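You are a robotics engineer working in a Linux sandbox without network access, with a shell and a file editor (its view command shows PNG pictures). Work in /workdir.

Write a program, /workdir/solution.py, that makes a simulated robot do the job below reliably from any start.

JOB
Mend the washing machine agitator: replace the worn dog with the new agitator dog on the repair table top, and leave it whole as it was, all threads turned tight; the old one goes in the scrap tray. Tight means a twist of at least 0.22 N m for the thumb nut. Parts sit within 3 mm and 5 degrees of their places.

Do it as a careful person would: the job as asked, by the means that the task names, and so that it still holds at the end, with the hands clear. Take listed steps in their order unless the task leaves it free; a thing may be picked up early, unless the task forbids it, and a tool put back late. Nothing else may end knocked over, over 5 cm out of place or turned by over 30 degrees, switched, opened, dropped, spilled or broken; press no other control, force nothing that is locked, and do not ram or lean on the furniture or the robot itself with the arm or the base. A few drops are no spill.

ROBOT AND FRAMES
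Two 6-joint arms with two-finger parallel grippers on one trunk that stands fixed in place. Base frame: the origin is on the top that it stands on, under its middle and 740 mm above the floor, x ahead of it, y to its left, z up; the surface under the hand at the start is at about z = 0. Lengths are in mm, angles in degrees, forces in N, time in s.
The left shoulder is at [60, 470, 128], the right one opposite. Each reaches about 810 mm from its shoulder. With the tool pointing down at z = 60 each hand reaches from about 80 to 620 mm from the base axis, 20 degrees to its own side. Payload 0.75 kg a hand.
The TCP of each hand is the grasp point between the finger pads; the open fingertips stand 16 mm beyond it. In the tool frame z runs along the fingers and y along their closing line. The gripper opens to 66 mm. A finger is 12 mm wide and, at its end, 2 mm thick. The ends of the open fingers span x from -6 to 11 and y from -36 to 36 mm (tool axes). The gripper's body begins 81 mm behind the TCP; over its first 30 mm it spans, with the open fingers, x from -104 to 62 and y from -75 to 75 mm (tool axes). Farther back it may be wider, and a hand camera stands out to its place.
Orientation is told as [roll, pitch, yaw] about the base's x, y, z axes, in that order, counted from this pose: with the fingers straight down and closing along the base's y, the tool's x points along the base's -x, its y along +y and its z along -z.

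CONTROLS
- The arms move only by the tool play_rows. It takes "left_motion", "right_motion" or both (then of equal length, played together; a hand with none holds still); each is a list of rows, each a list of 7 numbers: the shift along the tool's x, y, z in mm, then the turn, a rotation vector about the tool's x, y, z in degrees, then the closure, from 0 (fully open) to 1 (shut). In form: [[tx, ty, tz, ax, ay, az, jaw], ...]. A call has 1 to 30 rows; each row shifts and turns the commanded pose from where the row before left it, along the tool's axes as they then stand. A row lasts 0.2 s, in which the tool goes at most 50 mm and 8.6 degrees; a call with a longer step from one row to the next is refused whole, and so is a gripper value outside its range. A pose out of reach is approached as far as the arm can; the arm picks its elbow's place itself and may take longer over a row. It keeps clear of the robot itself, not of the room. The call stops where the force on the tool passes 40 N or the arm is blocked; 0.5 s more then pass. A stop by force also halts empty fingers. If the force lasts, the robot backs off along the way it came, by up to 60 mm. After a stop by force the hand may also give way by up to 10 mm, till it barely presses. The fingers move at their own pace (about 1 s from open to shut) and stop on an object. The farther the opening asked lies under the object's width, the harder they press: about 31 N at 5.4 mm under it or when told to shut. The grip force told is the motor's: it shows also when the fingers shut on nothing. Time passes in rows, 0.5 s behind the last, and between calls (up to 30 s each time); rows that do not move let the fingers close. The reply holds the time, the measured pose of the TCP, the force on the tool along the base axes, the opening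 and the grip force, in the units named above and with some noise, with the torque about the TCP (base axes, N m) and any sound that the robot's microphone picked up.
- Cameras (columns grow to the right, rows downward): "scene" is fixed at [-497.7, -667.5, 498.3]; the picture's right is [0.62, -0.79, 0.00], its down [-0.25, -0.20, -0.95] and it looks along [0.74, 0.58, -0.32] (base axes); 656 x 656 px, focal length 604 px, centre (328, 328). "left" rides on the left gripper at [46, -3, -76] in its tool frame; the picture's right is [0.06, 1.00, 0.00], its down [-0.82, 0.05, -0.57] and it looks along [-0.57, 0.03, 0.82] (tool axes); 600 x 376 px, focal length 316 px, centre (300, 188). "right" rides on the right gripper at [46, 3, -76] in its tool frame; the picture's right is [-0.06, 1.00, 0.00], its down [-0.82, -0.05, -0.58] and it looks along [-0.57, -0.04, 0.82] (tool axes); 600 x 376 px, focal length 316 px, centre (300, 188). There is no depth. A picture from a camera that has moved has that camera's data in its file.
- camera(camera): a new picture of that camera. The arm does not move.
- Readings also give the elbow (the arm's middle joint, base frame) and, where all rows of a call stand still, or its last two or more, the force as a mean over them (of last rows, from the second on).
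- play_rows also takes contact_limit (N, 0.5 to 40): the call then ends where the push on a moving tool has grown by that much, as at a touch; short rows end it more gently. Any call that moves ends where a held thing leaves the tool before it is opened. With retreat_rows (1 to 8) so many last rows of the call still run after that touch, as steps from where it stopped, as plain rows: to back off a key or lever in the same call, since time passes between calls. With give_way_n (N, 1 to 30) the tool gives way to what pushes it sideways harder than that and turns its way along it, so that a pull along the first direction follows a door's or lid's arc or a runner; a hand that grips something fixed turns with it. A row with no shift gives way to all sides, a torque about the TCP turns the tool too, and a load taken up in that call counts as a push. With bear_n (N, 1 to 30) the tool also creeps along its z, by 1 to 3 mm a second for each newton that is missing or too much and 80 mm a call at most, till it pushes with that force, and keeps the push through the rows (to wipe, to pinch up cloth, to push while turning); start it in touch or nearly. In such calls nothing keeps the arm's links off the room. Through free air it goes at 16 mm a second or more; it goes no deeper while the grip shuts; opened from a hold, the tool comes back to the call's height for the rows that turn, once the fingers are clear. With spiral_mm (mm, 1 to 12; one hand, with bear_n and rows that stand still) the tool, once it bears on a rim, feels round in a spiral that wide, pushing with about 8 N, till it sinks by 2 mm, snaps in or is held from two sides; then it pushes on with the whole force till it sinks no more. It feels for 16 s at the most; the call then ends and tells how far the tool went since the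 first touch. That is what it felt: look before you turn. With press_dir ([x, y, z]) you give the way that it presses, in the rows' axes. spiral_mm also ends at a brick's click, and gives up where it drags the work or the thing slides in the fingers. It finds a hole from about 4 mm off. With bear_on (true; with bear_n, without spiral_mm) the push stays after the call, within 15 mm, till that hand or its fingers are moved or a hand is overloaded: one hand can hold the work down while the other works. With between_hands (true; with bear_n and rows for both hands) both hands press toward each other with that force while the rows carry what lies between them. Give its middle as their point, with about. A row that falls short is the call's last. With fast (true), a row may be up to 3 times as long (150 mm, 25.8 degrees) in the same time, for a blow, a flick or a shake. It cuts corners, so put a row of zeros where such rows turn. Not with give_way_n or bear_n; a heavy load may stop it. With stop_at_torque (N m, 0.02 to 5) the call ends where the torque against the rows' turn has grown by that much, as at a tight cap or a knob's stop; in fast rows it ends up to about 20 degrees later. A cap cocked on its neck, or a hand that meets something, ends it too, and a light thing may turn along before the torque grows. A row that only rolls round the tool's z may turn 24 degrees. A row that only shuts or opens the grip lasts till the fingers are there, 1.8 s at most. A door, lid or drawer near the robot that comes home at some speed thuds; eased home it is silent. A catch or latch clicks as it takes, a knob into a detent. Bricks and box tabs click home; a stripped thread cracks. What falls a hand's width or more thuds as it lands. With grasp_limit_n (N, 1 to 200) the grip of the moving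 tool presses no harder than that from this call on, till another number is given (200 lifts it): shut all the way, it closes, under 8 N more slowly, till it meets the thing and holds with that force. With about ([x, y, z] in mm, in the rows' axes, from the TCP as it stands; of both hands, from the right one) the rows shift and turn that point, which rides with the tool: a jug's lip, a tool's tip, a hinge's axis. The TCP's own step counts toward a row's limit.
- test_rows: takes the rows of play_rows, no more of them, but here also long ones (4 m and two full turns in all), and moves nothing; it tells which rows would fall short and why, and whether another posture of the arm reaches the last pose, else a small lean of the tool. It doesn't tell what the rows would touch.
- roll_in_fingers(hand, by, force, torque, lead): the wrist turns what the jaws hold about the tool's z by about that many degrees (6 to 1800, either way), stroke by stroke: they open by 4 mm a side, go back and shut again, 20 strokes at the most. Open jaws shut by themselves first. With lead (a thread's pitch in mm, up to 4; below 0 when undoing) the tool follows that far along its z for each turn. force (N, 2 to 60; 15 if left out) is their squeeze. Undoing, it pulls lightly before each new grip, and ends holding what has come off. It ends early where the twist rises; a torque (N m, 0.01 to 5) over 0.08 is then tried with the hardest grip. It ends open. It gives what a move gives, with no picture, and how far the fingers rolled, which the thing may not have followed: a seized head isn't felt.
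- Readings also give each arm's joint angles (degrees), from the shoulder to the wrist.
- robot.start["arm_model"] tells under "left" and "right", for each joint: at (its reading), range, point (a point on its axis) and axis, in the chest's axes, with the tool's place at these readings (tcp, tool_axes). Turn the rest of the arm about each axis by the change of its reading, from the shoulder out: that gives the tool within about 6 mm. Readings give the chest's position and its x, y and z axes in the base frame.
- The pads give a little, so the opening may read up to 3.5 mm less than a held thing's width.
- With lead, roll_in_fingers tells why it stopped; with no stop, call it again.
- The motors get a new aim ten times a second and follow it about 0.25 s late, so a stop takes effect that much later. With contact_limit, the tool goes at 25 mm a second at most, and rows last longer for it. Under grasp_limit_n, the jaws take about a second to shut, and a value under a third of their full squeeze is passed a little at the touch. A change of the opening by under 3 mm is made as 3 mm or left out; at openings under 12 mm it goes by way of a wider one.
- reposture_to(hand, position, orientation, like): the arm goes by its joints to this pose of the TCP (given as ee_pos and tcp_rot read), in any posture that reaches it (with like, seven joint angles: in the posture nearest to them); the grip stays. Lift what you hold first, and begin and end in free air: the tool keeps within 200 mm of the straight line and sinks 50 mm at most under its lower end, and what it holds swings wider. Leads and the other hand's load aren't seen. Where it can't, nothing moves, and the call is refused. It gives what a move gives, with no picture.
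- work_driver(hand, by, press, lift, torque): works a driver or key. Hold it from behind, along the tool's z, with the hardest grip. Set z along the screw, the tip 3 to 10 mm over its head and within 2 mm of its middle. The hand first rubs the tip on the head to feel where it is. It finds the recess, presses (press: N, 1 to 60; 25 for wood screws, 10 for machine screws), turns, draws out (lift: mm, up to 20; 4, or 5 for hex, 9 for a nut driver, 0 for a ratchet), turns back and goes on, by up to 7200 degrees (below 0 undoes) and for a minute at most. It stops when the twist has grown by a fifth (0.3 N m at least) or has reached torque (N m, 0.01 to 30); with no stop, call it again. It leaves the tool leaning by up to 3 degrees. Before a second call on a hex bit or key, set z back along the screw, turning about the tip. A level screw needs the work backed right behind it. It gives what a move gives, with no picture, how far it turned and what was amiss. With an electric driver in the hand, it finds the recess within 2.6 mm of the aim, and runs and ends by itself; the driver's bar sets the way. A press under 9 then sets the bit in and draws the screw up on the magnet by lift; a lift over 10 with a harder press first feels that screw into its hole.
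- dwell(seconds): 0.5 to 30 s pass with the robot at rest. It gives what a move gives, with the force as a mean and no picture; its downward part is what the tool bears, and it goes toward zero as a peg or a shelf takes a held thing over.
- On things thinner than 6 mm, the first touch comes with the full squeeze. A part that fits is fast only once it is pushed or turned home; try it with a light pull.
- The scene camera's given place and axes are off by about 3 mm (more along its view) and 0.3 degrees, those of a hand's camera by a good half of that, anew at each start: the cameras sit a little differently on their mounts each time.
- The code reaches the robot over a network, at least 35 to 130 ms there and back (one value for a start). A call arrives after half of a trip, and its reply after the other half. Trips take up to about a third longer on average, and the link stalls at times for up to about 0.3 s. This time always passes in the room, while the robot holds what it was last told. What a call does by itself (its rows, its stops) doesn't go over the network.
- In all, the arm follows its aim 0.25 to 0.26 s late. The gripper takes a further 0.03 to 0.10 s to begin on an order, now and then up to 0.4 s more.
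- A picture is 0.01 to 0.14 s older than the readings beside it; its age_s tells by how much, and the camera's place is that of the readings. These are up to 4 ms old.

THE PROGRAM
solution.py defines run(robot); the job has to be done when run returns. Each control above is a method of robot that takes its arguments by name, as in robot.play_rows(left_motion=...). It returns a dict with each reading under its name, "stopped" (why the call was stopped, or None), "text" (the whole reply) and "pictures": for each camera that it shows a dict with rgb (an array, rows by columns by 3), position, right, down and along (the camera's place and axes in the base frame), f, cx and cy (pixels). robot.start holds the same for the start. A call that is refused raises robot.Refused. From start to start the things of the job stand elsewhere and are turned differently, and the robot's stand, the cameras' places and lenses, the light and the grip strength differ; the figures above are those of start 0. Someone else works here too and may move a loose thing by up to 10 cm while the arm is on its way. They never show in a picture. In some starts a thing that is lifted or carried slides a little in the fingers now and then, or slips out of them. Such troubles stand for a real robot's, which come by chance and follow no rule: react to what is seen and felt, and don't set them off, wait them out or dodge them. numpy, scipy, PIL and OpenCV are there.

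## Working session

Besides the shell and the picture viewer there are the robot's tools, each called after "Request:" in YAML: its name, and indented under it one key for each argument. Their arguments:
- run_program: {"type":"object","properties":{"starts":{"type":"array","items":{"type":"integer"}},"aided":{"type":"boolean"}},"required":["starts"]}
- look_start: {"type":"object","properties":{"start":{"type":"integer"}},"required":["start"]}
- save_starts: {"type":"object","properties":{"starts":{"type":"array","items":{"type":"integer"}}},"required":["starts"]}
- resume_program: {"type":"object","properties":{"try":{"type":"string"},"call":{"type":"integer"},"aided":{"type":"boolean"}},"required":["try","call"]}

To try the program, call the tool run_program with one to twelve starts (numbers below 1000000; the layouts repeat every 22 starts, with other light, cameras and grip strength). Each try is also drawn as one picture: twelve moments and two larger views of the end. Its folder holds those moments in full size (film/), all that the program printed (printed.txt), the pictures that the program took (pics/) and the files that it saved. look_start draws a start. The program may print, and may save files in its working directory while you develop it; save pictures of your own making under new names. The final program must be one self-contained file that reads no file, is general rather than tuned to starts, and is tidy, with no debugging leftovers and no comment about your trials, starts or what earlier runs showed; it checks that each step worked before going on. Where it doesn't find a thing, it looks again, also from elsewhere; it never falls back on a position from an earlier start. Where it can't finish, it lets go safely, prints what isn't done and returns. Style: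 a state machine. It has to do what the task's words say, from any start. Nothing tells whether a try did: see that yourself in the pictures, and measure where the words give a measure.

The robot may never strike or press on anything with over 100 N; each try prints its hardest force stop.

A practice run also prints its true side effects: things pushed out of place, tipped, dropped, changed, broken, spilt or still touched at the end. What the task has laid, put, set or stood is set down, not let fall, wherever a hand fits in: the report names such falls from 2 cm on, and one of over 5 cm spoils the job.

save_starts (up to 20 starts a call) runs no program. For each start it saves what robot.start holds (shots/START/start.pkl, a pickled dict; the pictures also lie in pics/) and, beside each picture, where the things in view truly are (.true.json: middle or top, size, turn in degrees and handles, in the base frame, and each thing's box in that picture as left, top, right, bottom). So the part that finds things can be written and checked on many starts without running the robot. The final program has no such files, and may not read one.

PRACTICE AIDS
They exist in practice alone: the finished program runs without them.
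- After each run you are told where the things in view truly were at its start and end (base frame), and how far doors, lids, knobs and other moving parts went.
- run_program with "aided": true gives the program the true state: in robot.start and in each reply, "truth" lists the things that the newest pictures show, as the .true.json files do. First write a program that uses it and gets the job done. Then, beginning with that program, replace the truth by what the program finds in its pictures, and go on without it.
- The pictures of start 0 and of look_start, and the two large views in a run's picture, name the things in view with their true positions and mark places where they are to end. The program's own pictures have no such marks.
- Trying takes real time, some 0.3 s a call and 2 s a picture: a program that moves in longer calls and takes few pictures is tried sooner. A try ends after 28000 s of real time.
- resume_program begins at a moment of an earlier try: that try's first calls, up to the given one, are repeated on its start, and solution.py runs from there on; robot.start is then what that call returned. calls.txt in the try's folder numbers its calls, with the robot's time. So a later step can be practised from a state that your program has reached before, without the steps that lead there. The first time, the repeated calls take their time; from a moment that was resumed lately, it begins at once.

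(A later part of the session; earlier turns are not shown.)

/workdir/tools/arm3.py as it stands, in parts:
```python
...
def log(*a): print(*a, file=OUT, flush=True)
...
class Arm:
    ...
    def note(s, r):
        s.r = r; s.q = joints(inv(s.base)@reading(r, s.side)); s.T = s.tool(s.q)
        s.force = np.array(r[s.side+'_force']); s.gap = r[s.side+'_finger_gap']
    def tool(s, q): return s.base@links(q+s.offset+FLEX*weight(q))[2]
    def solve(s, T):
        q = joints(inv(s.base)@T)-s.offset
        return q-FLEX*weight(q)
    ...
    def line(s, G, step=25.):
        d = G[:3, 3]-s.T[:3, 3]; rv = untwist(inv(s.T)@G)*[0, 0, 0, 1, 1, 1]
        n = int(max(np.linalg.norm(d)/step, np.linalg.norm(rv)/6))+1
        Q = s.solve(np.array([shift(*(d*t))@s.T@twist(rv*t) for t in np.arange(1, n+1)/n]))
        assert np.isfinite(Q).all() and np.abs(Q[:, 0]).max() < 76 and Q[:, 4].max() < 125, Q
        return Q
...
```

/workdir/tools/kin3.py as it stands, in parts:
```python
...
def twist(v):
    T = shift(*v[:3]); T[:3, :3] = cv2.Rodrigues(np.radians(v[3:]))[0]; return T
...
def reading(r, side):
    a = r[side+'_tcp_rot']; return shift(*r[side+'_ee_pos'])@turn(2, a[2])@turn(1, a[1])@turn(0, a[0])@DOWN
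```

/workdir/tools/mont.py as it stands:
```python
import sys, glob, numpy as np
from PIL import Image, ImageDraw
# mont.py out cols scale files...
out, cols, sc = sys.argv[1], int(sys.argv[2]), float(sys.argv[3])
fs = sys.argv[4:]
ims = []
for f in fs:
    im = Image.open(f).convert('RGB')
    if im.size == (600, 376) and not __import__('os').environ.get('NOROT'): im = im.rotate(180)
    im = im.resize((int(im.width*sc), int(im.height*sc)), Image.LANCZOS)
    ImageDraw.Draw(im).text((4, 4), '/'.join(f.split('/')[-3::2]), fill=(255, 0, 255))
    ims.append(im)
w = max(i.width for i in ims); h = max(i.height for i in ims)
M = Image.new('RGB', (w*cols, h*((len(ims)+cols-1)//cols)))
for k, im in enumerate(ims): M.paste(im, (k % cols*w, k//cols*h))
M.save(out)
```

View /workdir/tmp/m.png

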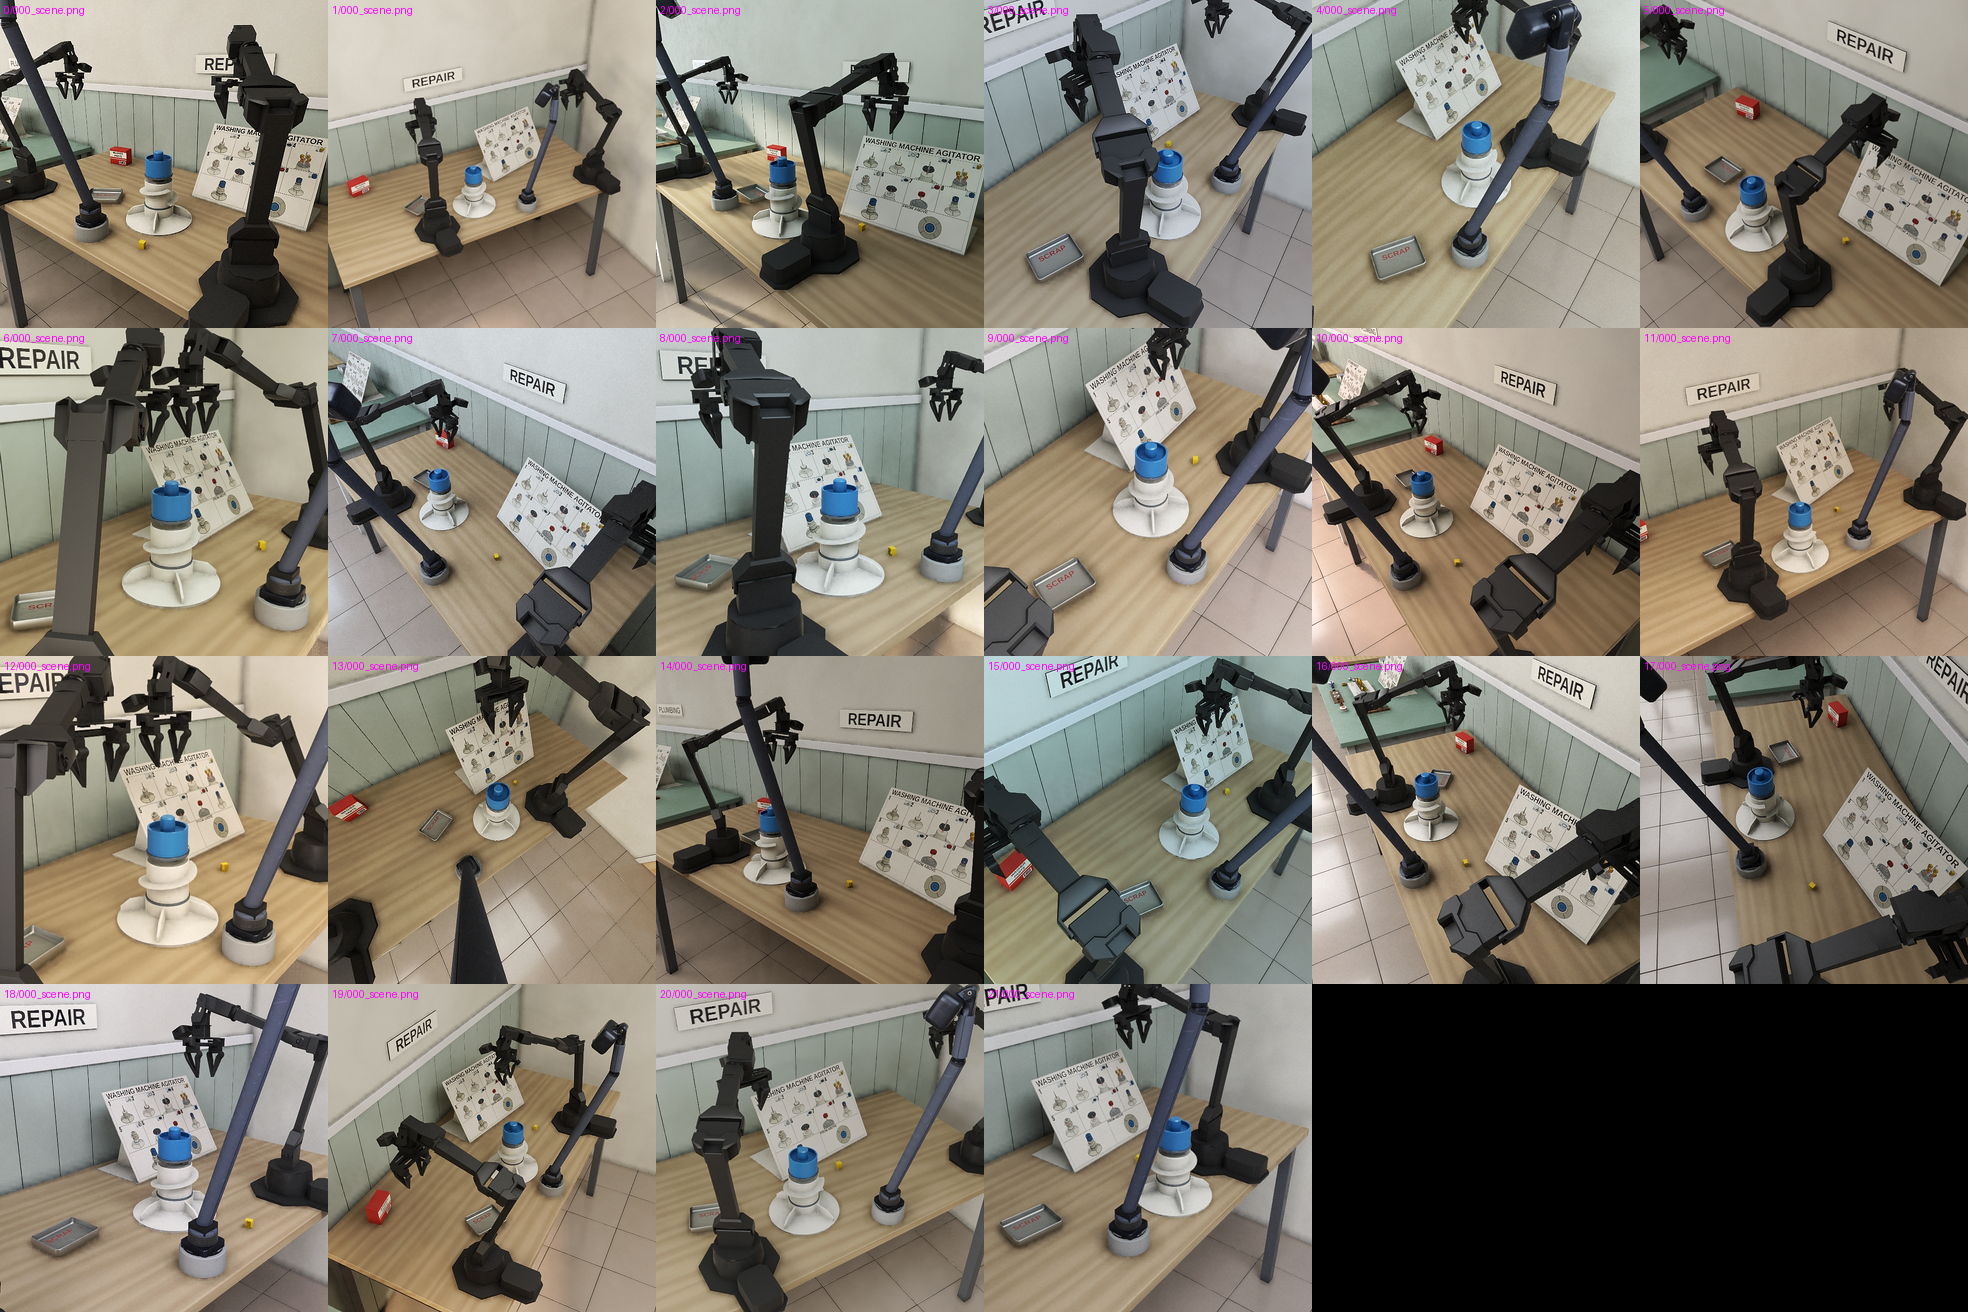

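```bash
cd /workdir && python3 - <<'EOF'
import pickle,sys
import numpy as np, cv2
L=pickle.load(open('runs/018_start0/log.pkl','rb')); M=pickle.load(open('runs/017_start0/log.pkl','rb'))
ims=[]
for l in [L[7],L[16],M[14],L[2]]:
    im=np.ascontiguousarray(l['pic']['rgb'][::-1,::-1]); im=(255*(im/255.)**0.55).astype('uint8'); im=cv2.resize(im,None,fx=1.6,fy=1.6,interpolation=cv2.INTER_CUBIC)
    for x in range(0,600,50): cv2.line(im,(int(x*1.6),0),(int(x*1.6),602),(255,0,255),1); cv2.putText(im,str(x),(int(x*1.6)+2,595),0,0.45,(255,0,255),1)
    for y in range(0,376,50): cv2.line(im,(0,int(y*1.6)),(960,int(y*1.6)),(255,0,255),1); cv2.putText(im,str(y),(2,int(y*1.6)+12),0,0.45,(255,0,255),1)
    print(l['gap']); ims.append(im)
cv2.imwrite('tmp/m.png',np.vstack([np.hstack(ims[i:i+2]) for i in range(0,len(ims),2)])[...,::-1])
c=pickle.load(open('tmp/cal.pkl','rb')); print(type(c), c.keys() if isinstance(c,dict) else [type(x) for x in c])
EOF
```

```text
65.9
32.7
17.3
0.0
<class 'tuple'> [<class 'list'>, <class 'list'>]
```

View /workdir/tmp/m.png

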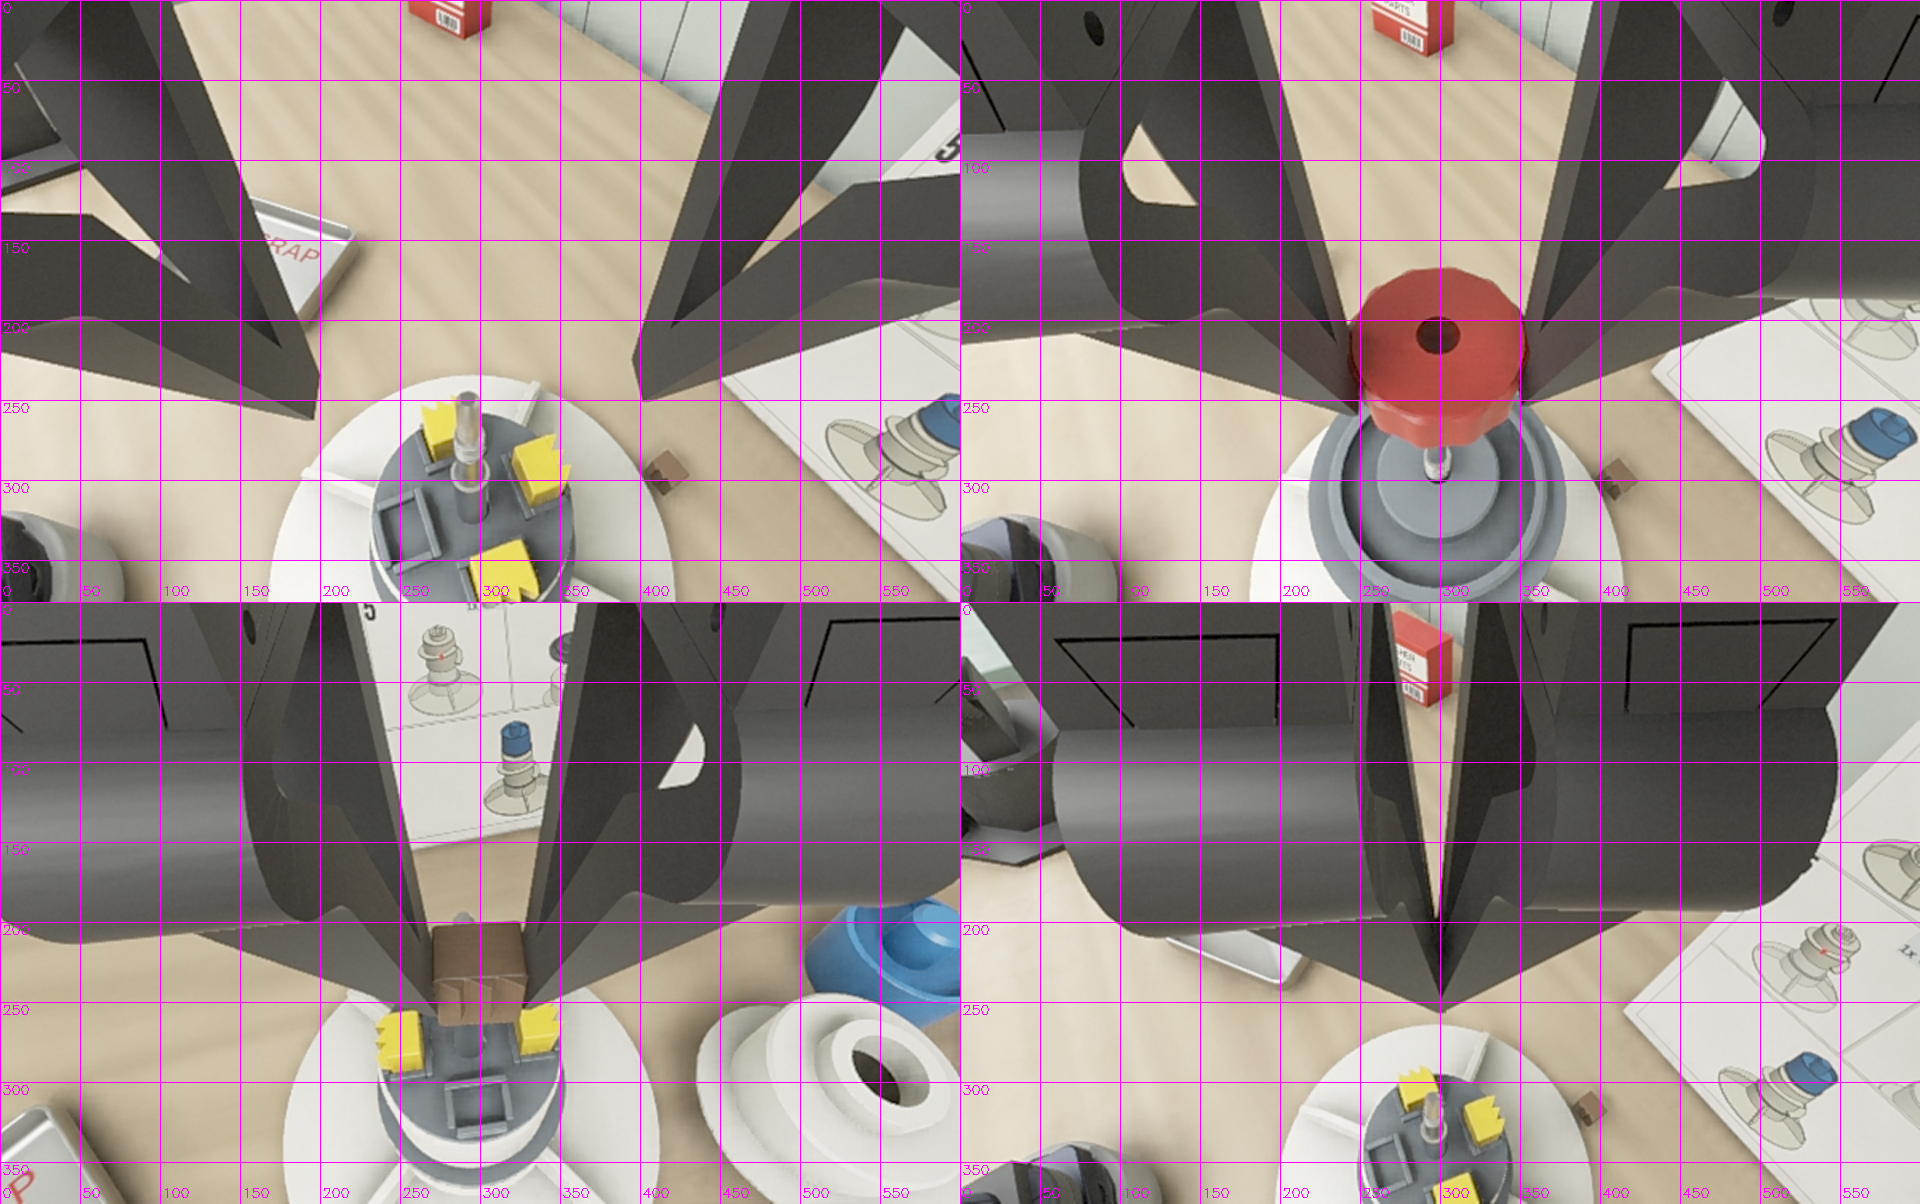

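```bash
cd /workdir && cat > tmp/fing.py <<'EOF'
import sys; sys.path.insert(0,'tools')
from kin3 import *
import pickle
np.set_printoptions(precision=1, suppress=True)
E=twist(np.array([46.5,2.73,-76.31,-26.87,-28.56,90.22]))
def ray(u,v): return E[:3,:3]@np.array([(599-u-299.5)/316,(375-v-187.5)/316,1])
C=E[:3,3]
def on(u,v,y): d=ray(u,v); return C+d*(y-C[1])/d[1]
for n,p in dict(A=(196,261),B=(199,235),C=(108,0),Cn=(175,215),near=(48,85)).items(): print(n,on(*p,33))
for n,p in dict(A=(402,250),B=(395,224),C=(466,0)).items(): print(n,on(*p,-33))
def tri(p,g,p2,g2):
    a,b=ray(*p),ray(*p2); c1=C-[0,g/2,0]; c2=C-[0,g2/2,0]
    t=np.linalg.lstsq(np.c_[a,-b],c2-c1,rcond=None)[0]; return c1+a*t[0], c2+b*t[1]
print('A',tri((196,261),66,(299,256),0))
print('knee',tri((55,198),66,(270,186),0), tri((165,192),32.7,(213,190),17.3))
print('cyl top inner',tri((78,80),32.7,(247,75),0))
# lower line
def plane(p,p2,g): n=np.cross(ray(*p),ray(*p2)); return n, n@(C-[0,g/2,0])
n1,d1=plane((196,261),(0,220),66); n2,d2=plane((299,256),(193,203),0)
for z in (16,0,-20,-40,-60): print('low',z,np.linalg.solve([n1,n2,[0,0,1]],[d1,d2,z]))
print('cyl outer', [ (C+ray(*p)*t) for p in [(60,80),(58,130),(110,208)] for t in (27,30)])
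c=pickle.load(open('tmp/cal.pkl','rb')); print(c[0] if len(str(c[0]))<3000 else str(c[0])[:3000])
EOF
python3 tmp/fing.py
```

```text
A [ 6.2 33.  18.6]
B [-2.6 33.  18.1]
C [-14.8  33.  -49.6]
Cn [ 2.5 33.  -3.9]
near [ 10.4  33.  -50.6]
A [  6.2 -33.   19.1]
B [ -3.4 -33.   19.2]
C [-15.7 -33.  -47.4]
A (array([ 5.7,  0.4, 19.9]), array([ 5.9,  0.4, 20. ]))
knee (array([ 17.7,   5.6, -35.7]), array([ 17.5,   5.6, -35.8])) (array([ 16.4,   6.3, -34.1]), array([ 16.5,   6.3, -34.1]))
cyl top inner (array([ 19. ,   6.3, -57.2]), array([ 19.1,   6.3, -57.1]))
low 16 [ 6.4  2.4 16. ]
low 0 [10.5  7.2  0. ]
low -20 [ 15.6  13.1 -20. ]
low -40 [ 20.7  19.  -40. ]
low -60 [ 25.8  25.  -60. ]
cyl outer [array([ 22.3,  21.8, -59.5]), array([ 19.6,  23.9, -57.6]), array([ 25.7,  22.1, -57. ]), array([ 23.4,  24.3, -54.9]), array([ 31.5,  18. , -53.2]), array([ 29.8,  19.7, -50.6])]
[(np.float64(110.0), np.float64(6.0), 2, 'far'), (np.float64(42.0), np.float64(212.0820571570363), 2, 'far'), (np.float64(37.86844219721187), np.float64(212.54546347964143), -1, 'all'), (np.float64(15.291135446679888), np.float64(230.7558254404137), 1, 'all')]
```

```bash
cd /workdir && python3 - <<'EOF'
import pickle,sys
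import numpy as np, cv2
for run in ['008_start0','009_start0','011_start0','012_start0','013_start0','014_start0']:
    D=pickle.load(open(f'runs/{run}/log.pkl','rb'))
    L=D['log'] if isinstance(D,dict) else D
    print(run,len(L),type(L[0]), L[0].keys() if isinstance(L[0],dict) else [type(x) for x in L[0]])
D=pickle.load(open(f'runs/014_start0/log.pkl','rb')); 
for l in D['log'][:2]: print({k:(v if k not in('pic','r','truth','pictures') else type(v)) for k,v in l.items()} if isinstance(l,dict) else [str(x)[:200] for x in l])
EOF
sed -n '/def look/,/^def /p' tools/lib2.py; python3 tools/mont.py tmp/m.png 4 0.8 $(ls runs/014_start0/pics/*right.png | tail -16) $(ls runs/013_start0/pics/*right.png | tail -8)
```

```text
008_start0 60 <class 'dict'> dict_keys(['kind', 'side', 'cmd', 'r'])
009_start0 47 <class 'dict'> dict_keys(['kind', 'side', 'r'])
011_start0 12 <class 'dict'> dict_keys(['kind', 'side', 'r'])
012_start0 44 <class 'dict'> dict_keys(['kind', 'side', 'r'])
013_start0 36 <class 'dict'> dict_keys(['kind', 'side', 'r'])
014_start0 45 <class 'dict'> dict_keys(['kind', 'side', 'r'])
{'kind': 'move', 'side': 'right', 'r': <class 'dict'>}
{'kind': 'pic', 'side': 'right', 'cam': 'right', 'tag': '', 'T': array([[-4.97943249e-01, -8.67205454e-01, -2.68714823e-03,
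         2.00140446e+02],
       [-8.67204461e-01,  4.97927213e-01,  4.99133333e-03,
        -9.91070004e+01],
       [-2.99050725e-03,  4.81570767e-03, -9.99983933e-01,
         1.92404055e+02],
       [ 0.00000000e+00,  0.00000000e+00,  0.00000000e+00,
         1.00000000e+00]]), 'q': array([68.12958062,  7.14549711, 87.31217167,  1.14100853, 86.18156887,
       10.61142165]), 'r': <class 'dict'>, 'pic': <class 'dict'>, 'truth': <class 'list'>}
    def look(s, tag='', cam=None):
        r = s.robot.camera(camera=cam or s.side)
        LOG.append(dict(kind='pic', side=s.side, cam=cam or s.side, tag=tag, T=s.T, q=s.q, r={k: v for k, v in s.r.items() if k != 'pictures'}, pic=r['pictures'][cam or s.side], truth=r.get('truth')))
        return r
def show(r, names=None):
```

View /workdir/tmp/m.png

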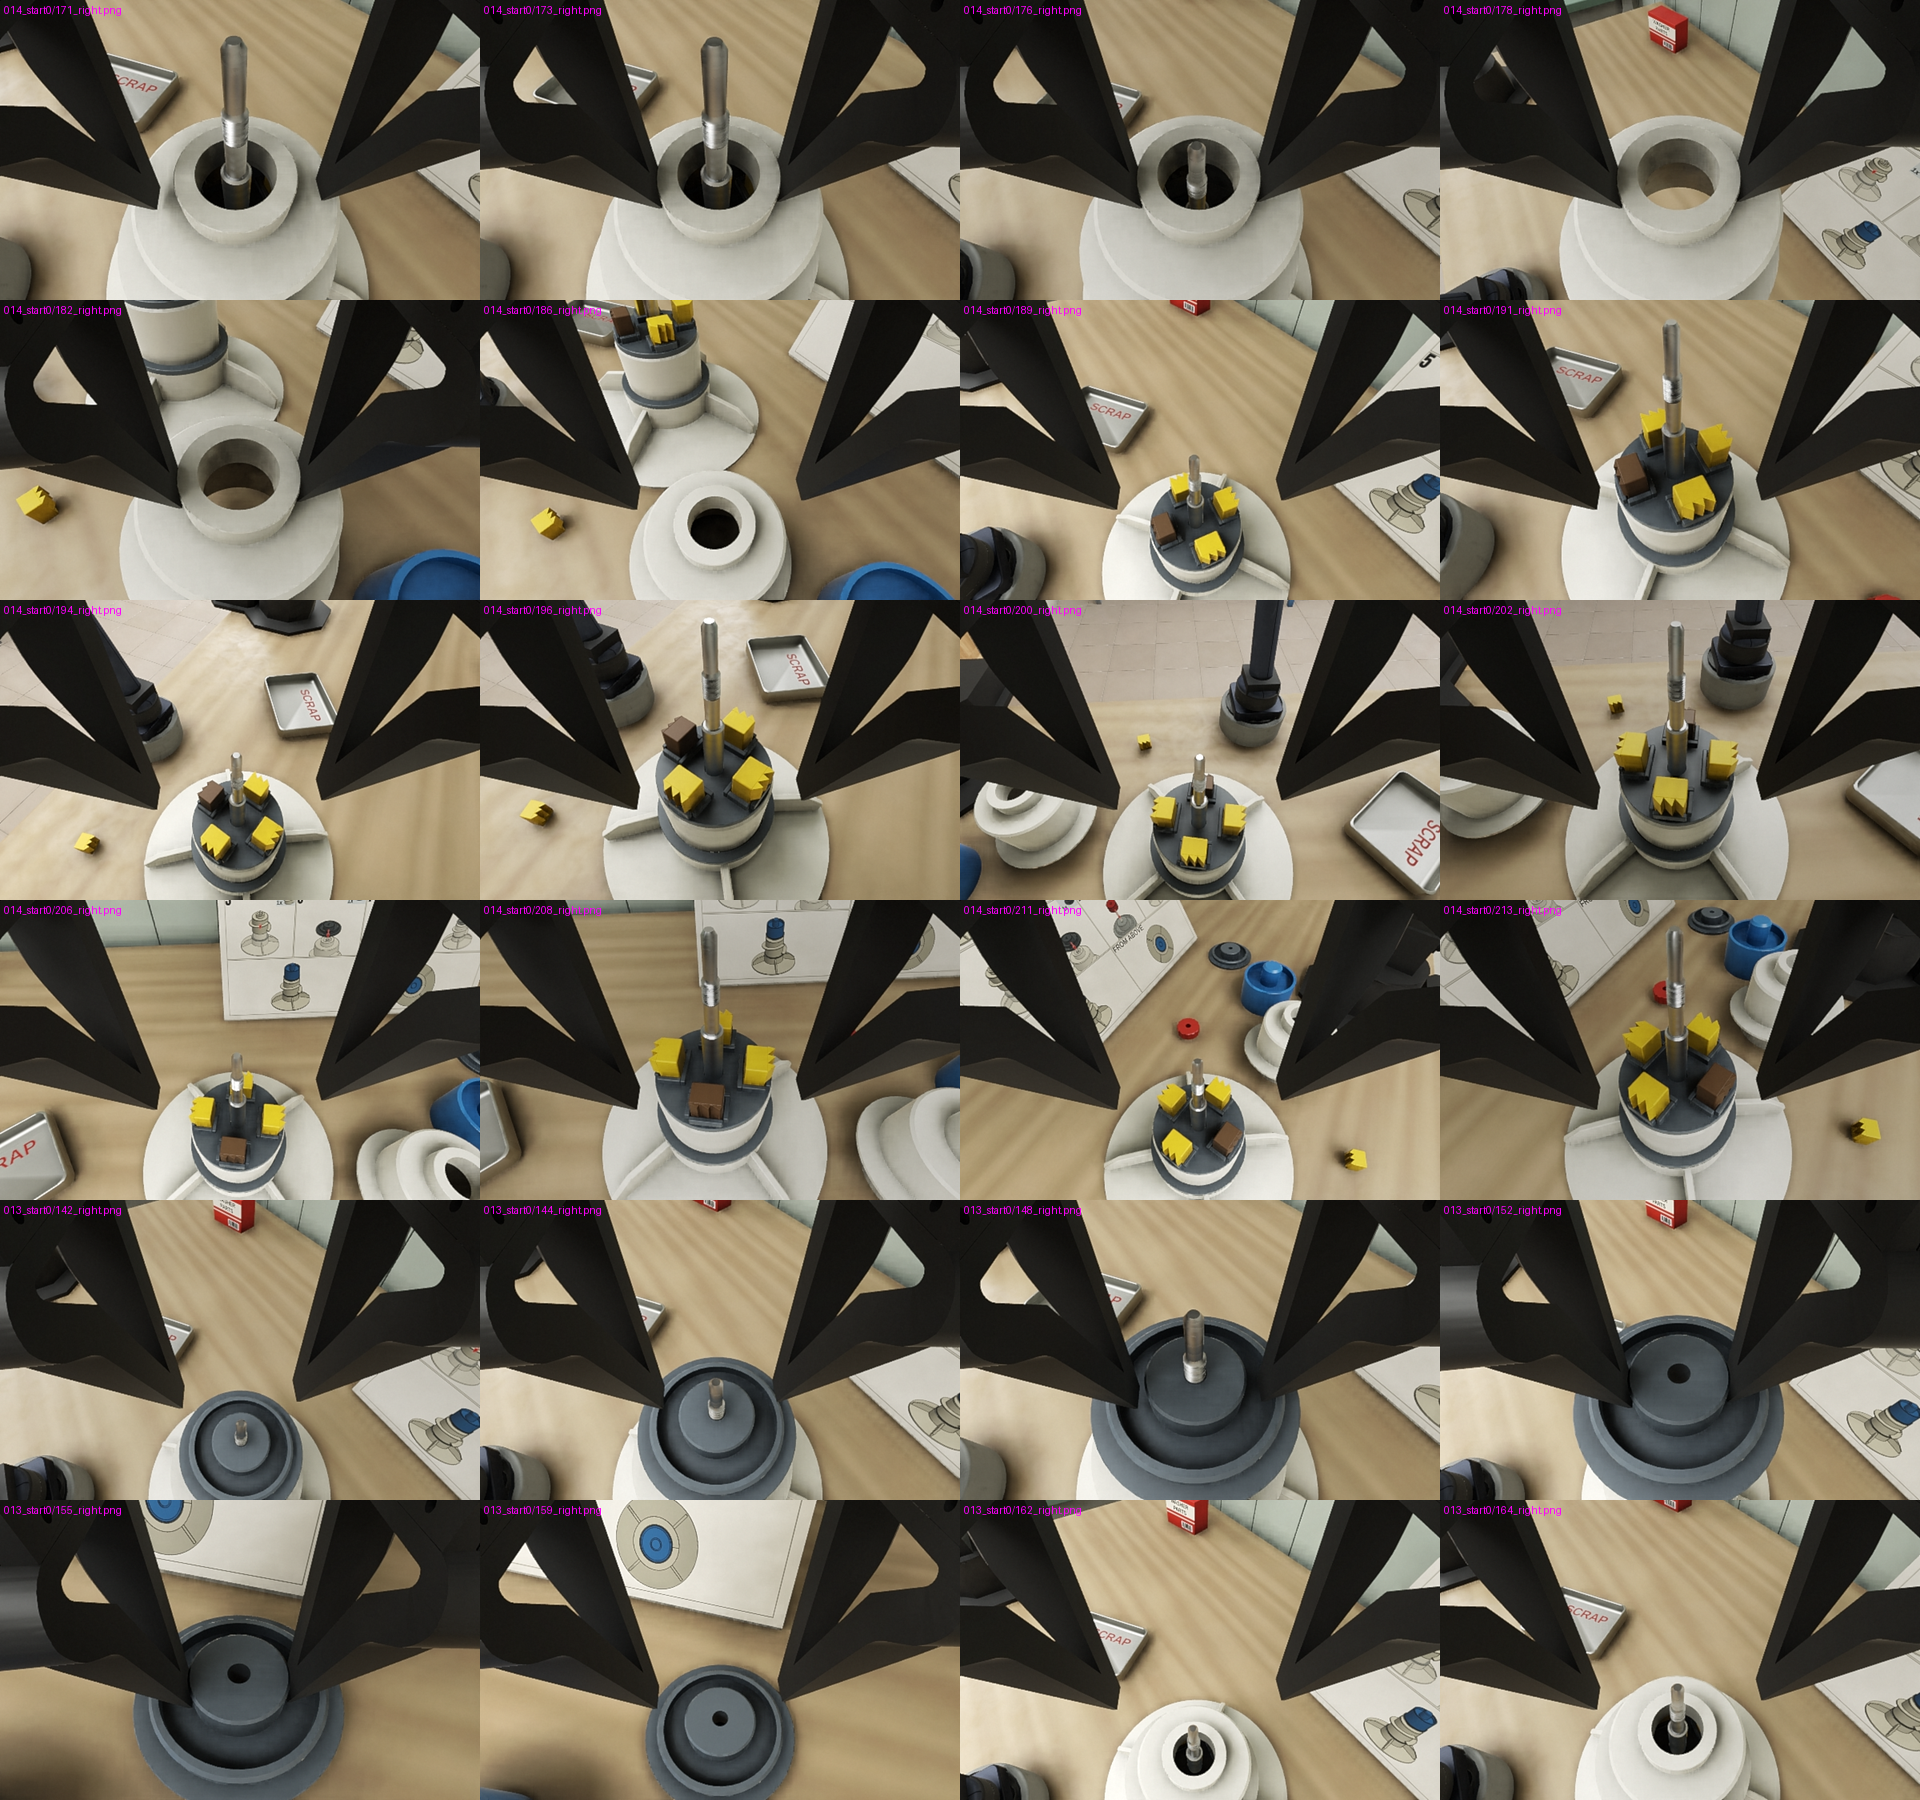

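```bash
mkdir -p /workdir/src && cd /workdir && cat > src/a_geometry.py <<'EOF'
"""Replace the worn dog of a washing machine agitator.

The arms calibrate themselves on the agitator, slide it to where a hand can work straight down on it, take it
apart, change the dog, put it together and slide it back. Lengths are in mm and angles in degrees.
"""
import itertools

import cv2
import numpy as np
from scipy.optimize import least_squares
from scipy.spatial.transform import Rotation

inv, norm = np.linalg.inv, np.linalg.norm


class Failure(Exception):
    """The job cannot go on."""


class Lost(Failure):
    """The part is not, or no longer properly, in the fingers."""


# ---------------------------------------------------------------- poses (4 x 4 matrices, or stacks of them)

def shift(x=0., y=0., z=0.):
    place = np.stack(np.broadcast_arrays(x, y, z), -1)
    pose = np.zeros(place.shape[:-1] + (4, 4)) + np.eye(4)
    pose[..., :3, 3] = place
    return pose


def turn(axis, angle):
    angle, i, j = np.radians(angle), (axis + 1) % 3, (axis + 2) % 3
    pose = np.zeros(np.shape(angle) + (4, 4)) + np.eye(4)
    pose[..., i, i] = pose[..., j, j] = np.cos(angle)
    pose[..., j, i], pose[..., i, j] = np.sin(angle), -np.sin(angle)
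    return pose


def twist(step):
    """The pose made of a shift and a rotation vector."""
    step = np.array(step, float)
    pose = shift(step[..., 0], step[..., 1], step[..., 2])
    pose[..., :3, :3] = Rotation.from_rotvec(step[..., 3:], degrees=True).as_matrix()
    return pose


def untwist(pose):
    return np.concatenate([pose[..., :3, 3], Rotation.from_matrix(pose[..., :3, :3]).as_rotvec(degrees=True)], -1)


def nudge(pose, step):
    """The pose shifted along the base axes and turned about its own origin."""
    moved = twist(step) @ pose
    moved[..., :3, 3] = pose[:3, 3] + np.asarray(step)[..., :3]
    return moved


def offset(pose, origin):
    """The step that nudges origin onto pose."""
    return np.r_[pose[:3, 3] - origin[:3, 3], untwist(pose @ inv(origin))[3:]]


def carry(pose, points):
    return np.asarray(points) @ np.swapaxes(pose[..., :3, :3], -1, -2) + pose[..., None, :3, 3]


def upright(x, y, z=0., yaw=0.):
    return shift(x, y, z) @ turn(2, yaw)


def yaw_of(pose):
    return np.degrees(np.arctan2(-pose[..., 0, 1], pose[..., 1, 1]))


def tilt_of(pose):
    return np.degrees(np.arccos(np.clip(pose[..., 2, 2], -1, 1)))


def apart(pose, other):
    return norm(pose[..., :2, 3] - other[..., :2, 3], axis=-1)


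def lattice(*axes):
    """All combinations of the values on the axes, one to a row."""
    return np.stack(np.meshgrid(*axes, indexing='ij'), -1).reshape(-1, len(axes)).astype(float)


def span(reach, step):
    return np.arange(-int(reach / step), int(reach / step) + 1) * step


EOF
cat > src/b_kinematics.py <<'EOF'
# ---------------------------------------------------------------- arm kinematics, counted from the shoulder

UPPER_ARM, FOREARM, HAND = np.array([59.5, 0, 300]), 300., 199.7
DOWN = np.diag([-1., 1, -1, 1])


def links(joints):
    """The poses of elbow, wrist and tool."""
    q = np.moveaxis(np.asarray(joints), -1, 0)
    elbow = turn(2, q[0]) @ turn(1, q[1]) @ shift(*UPPER_ARM) @ turn(1, q[2])
    wrist = elbow @ shift(z=FOREARM) @ turn(2, q[3]) @ turn(1, q[4])
    return elbow, wrist, wrist @ turn(2, q[5]) @ shift(z=HAND)


def posture(tool):
    """The joint angles, elbow up, for a pose of the tool; not a number where it is out of reach."""
    wrist = tool[..., :3, 3] - HAND * tool[..., :3, 2]
    upper, reach = norm(UPPER_ARM), norm(wrist, axis=-1)
    slope = np.arctan2(np.hypot(wrist[..., 0], wrist[..., 1]), wrist[..., 2])
    with np.errstate(invalid='ignore'):
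        at_shoulder = np.arccos((upper ** 2 + reach ** 2 - FOREARM ** 2) / (2 * upper * reach))
        at_wrist = np.arccos((FOREARM ** 2 + reach ** 2 - upper ** 2) / (2 * FOREARM * reach))
    q1 = np.arctan2(wrist[..., 1], wrist[..., 0])
    q2 = slope - at_shoulder - np.arctan2(UPPER_ARM[0], UPPER_ARM[2])
    rest = turn(1, -np.degrees(slope + at_wrist)) @ turn(2, -np.degrees(q1)) @ tool
    q4 = np.arctan2(rest[..., 1, 2], rest[..., 0, 2])
    q5 = np.arccos(np.clip(rest[..., 2, 2], -1, 1))
    q6 = np.arctan2(rest[..., 2, 1], -rest[..., 2, 0])
    return np.degrees(np.stack([q1, q2, slope + at_wrist - q2, q4, q5, q6], -1))


def weight(joints):
    """The torque (N m) of the arm's own weight on each joint."""
    elbow, wrist, tool = links(joints)
    at_elbow, at_wrist = elbow[..., :3, 3], wrist[..., :3, 3]
    hand = 0.7 * ((tool @ [-8, 0, -105, 1])[..., :3] - at_wrist) + 5.64 * wrist[..., :3, 2]
    forearm = hand + 1.32 * (at_wrist - at_elbow)
    loads = [(elbow, 1, forearm + 2.14 * at_elbow), (elbow, 1, forearm), (elbow, 2, hand), (wrist, 1, hand),
             (tool, 2, hand)]
    torques = [9.81e-3 * np.cross(lever, link[..., :3, axis])[..., 2] for link, axis, lever in loads]
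    return np.stack([np.zeros_like(torques[0]), *torques], -1)


EOF
cat > src/c_shapes.py <<'EOF'
# ---------------------------------------------------------------- shapes of the parts

WOOD, PALE, SLATE, BLUE, RED, YELLOW, BROWN, STEEL = range(8)


class Shape:
    """What a camera sees of a thing: points on its edges (with their directions), points on its skin (with their
    colours), and the rings (inner and outer radius, bottom, top) and boxes that hide what lies behind them."""

    def __init__(self, edges=(), skin=(), rings=(), boxes=()):
        self.edges, self.skin = np.reshape(edges, (-1, 6)), np.reshape(skin, (-1, 4))
        self.rings, self.boxes = np.reshape(rings, (-1, 4)), list(boxes)

    def __add__(self, other):
        return Shape(np.r_[self.edges, other.edges], np.r_[self.skin, other.skin], np.r_[self.rings, other.rings],
                     self.boxes + other.boxes)

    def at(self, pose):
        """The shape moved within its assembly; rings stay on the axis."""
        edges = np.c_[carry(pose, self.edges[:, :3]), self.edges[:, 3:] @ pose[:3, :3].T]
        return Shape(edges, np.c_[carry(pose, self.skin[:, :3]), self.skin[:, 3]],
                     self.rings + np.array([0, 0, 1, 1]) * pose[2, 3],
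                     [(frame @ inv(pose), low, high) for frame, low, high in self.boxes])

    def hides(self, points, eye, skin=0.5):
        ray = eye - points + 1e-6
        hidden = np.zeros(len(points), bool)
        nearest = -(points[:, :2] * ray[:, :2]).sum(1) / (ray[:, :2] ** 2).sum(1)

        def radius(t):
            return norm(points[:, :2] + t[:, None] * ray[:, :2], axis=1)

        for inner, outer, bottom, top in self.rings:
            enter, leave = np.sort(np.clip(([[bottom + skin], [top - skin]] - points[:, 2]) / ray[:, 2], 0, 1), 0)
            hidden |= ((leave > enter) & (radius(np.clip(nearest, enter, leave)) < outer - skin)
                       & (np.maximum(radius(enter), radius(leave)) > inner + skin))
        for frame, low, high in self.boxes:
            ends = (np.array([low + skin, high - skin])[:, None] - carry(frame, points)) / (ray @ frame[:3, :3].T)
            hidden |= ends.max(0).min(1).clip(None, 1) > ends.min(0).max(1).clip(0)
        return hidden

    def outline(self, eye):
        """The edges, with the lines along which the eye grazes the round sides."""
        edges, bearing = [self.edges], np.arctan2(eye[1], eye[0])
        for _, radius, bottom, top in self.rings:
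            if top - bottom > 10 and norm(eye[:2]) > 1.2 * radius:
                for angle in bearing + np.array([-1, 1]) * np.arccos(radius / norm(eye[:2])):
                    x, y = radius * np.cos(angle), radius * np.sin(angle)
                    edges.append(lines((x, y, bottom), (x, y, top), step=3).edges)
        return np.vstack(edges)


def circle(radius, z, step=2.5):
    angle = np.linspace(0, 2 * np.pi, int(np.clip(2 * np.pi * radius / step, 16, 160)), endpoint=False)
    cos, sin = np.cos(angle), np.sin(angle)
    return np.c_[radius * cos, radius * sin, z + 0 * cos, -sin, cos, 0 * cos]


def lines(*corners, step=1.5):
    edges = []
    for start, end in zip(np.array(corners[:-1], float), np.array(corners[1:], float)):
        length = norm(end - start)
        count = int(np.clip(round(length / step), 1, 20))
        edges += [[*(start + (end - start) * (i + 0.5) / count), *(end - start) / length] for i in range(count)]
    return Shape(edges)


def painted(tone, points):
    return Shape(skin=np.c_[points[:, :3], np.full(len(points), tone)])


def lathe(tone, rings, circles):
    """A round part: its solid rings, and the circles (radius, height) that show as edges."""
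    skin = []
    for inner, outer, bottom, top in rings:
        rim = min(2., (outer - inner) / 2)
        skin += [circle(radius, top, 12) for radius in (inner + rim, outer - rim)]
        skin += [circle(outer, z, 12) for z in np.arange(bottom + 3, top - 2, 12)]
    return Shape(np.vstack([circle(*c) for c in circles]), rings=rings) + painted(tone, np.vstack(skin))


def prism(tone, corners, height, core):
    """An upright prism over the corners, solid over the rectangle core (x and y, least and greatest)."""
    low, high = np.array([*core[:2], 0.]), np.array([*core[2:], height])
    shape = Shape(boxes=[(np.eye(4), low, high)])
    shape += painted(tone, lattice(*np.linspace(low + 2, high - 2, 4).T))
    for z in (0, height):
        shape += lines(*[(x, y, z) for x, y in corners + corners[:1]])
    return sum((lines((x, y, 0), (x, y, height), step=2.5) for x, y in corners), shape)


def dog(tone, tooth):
    """The teeth point along x."""
    teeth = [corner for y in (-9, -3, 3) for corner in ((TOOTH_ROOT, y), (TOOTH_ROOT + tooth, y + TOOTH_TIP))]
    return prism(tone, [(-8, -9), *teeth, (TOOTH_ROOT, 9), (-8, 9)], 22, (-8, -9, TOOTH_ROOT, 9))


def fourfold(shape):
    return sum((shape.at(turn(2, angle)) for angle in (90, 180, 270)), shape)


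EOF
cat > tools/dev.py <<'EOF'
import glob, pickle, json, os
for _f in sorted(glob.glob('/workdir/src/[a-z]_*.py')): exec(compile(open(_f).read(), _f, 'exec'))
np.set_printoptions(precision=2, suppress=True, linewidth=170)
def write(path, im): cv2.imwrite(path, np.ascontiguousarray(im[..., ::-1]))
def grid(ims, cols):
    ims = list(ims); h = max(i.shape[0] for i in ims); w = max(i.shape[1] for i in ims)
    ims = [np.pad(i, ((0, h-i.shape[0]), (0, w-i.shape[1]), (0, 0))) for i in ims]
    while len(ims) % cols: ims.append(ims[0]*0)
    return np.vstack([np.hstack(ims[i:i+cols]) for i in range(0, len(ims), cols)])
def dots(rgb, items, sc=3, box=None, text='', gamma=1., size=14):
    im = cv2.resize((255*(rgb/255.)**gamma).astype('uint8'), None, fx=sc, fy=sc, interpolation=cv2.INTER_CUBIC)
    for uv, col in items:
        for p in uv:
            if np.abs(p).max() < 3000: cv2.circle(im, tuple(int(v) for v in np.round(((p+0.5)*sc-0.5)*16)), size, col, -1, cv2.LINE_AA, 4)
    if box is not None:
        b = np.clip(np.array(box)*sc, 0, None).astype(int); im = im[b[1]:b[3], b[0]:b[2]]
    if rgb.shape[0] == 376: im = im[::-1, ::-1]
    im = np.ascontiguousarray(im); cv2.putText(im, text, (4, 16), 0, 0.5, (255, 0, 255), 1)
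    return im
def oldlog(run):
    D = pickle.load(open(f'/workdir/runs/{run}/log.pkl', 'rb')); out = []
    if isinstance(D, list): return [dict(l, run=run) for l in D if l['cam'] != 'scene']
    last = None
    for l in D['log']:
        if l['kind'] != 'pic': last = l['r']; continue
        r = l.get('r') if l.get('r') and l['side']+'_ee_pos' in l['r'] else last
        side = l['side']; a = r[side+'_tcp_rot']
        T = shift(*r[side+'_ee_pos'])@turn(2, a[2])@turn(1, a[1])@turn(0, a[0])@DOWN
        pic = l.get('pic') or l['r']['pictures'][side]
        if pic['rgb'].shape[0] != 376: continue
        out.append(dict(side=side, tag=l.get('tag', ''), q=posture(inv(shift(60, 470 if side == 'left' else -470, 128))@T), gap=r[side+'_finger_gap'], pic=pic, truth=l.get('truth') or l['r'].get('truth'), run=run))
    return out
EOF
cat > tmp/t.py <<'EOF'
exec(open('/workdir/tools/dev.py').read())
import sys; sys.path.insert(0,'tools'); import kin3
q=np.array([30,10,80,20,70,40.]); print(weight(q), kin3.weight(q), posture(links(q)[2]))
D=pickle.load(open('runs/008_start0/log.pkl','rb')); print(D['log'][1].keys(), D['log'][1]['kind'])
for run in ['008_start0','009_start0','011_start0','012_start0','013_start0','014_start0','017_start0','018_start0','019_start0','021_start0']:
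    L=oldlog(run); print(run,len(L),[(i,l['tag'],round(l['gap'])) for i,l in enumerate(L)] if run[:3] in('009','011','012','013','014') else '')
EOF
python3 tmp/t.py
```

```text
[ 0.    6.49  4.17 -0.19  0.26  0.03] [ 0.    6.49  4.17 -0.19  0.26  0.03] [30. 10. 80. 20. 70. 40.]
dict_keys(['kind', 'side', 'cam', 'tag', 'cmd', 'r', 'pic', 'truth']) pic
008_start0 30 
009_start0 9 [(0, '', 52), (1, '', 52), (2, '', 28), (3, '', 28), (4, '', 28), (5, '', 28), (6, '', 52), (7, '', 52), (8, '', 52)]
011_start0 5 [(0, '', 46), (1, '', 66), (2, '', 66), (3, '', 66), (4, '', 66)]
012_start0 7 [(0, '', 32), (1, '', 33), (2, '', 32), (3, '', 32), (4, '', 32), (5, '', 32), (6, '', 32)]
013_start0 11 [(0, '', 33), (1, '', 33), (2, '', 46), (3, '', 46), (4, '', 46), (5, '', 50), (6, '', 38), (7, '', 38), (8, '', 50), (9, '', 66), (10, '', 66)]
014_start0 17 [(0, '', 66), (1, '', 66), (2, '', 46), (3, '', 46), (4, '', 46), (5, '', 46), (6, '', 66), (7, '', 66), (8, '', 66), (9, '', 66), (10, '', 66), (11, '', 66), (12, '', 66), (13, '', 66), (14, '', 66), (15, '', 66), (16, '', 66)]
017_start0 25 
018_start0 19 
019_start0 10 
021_start0 40 
```

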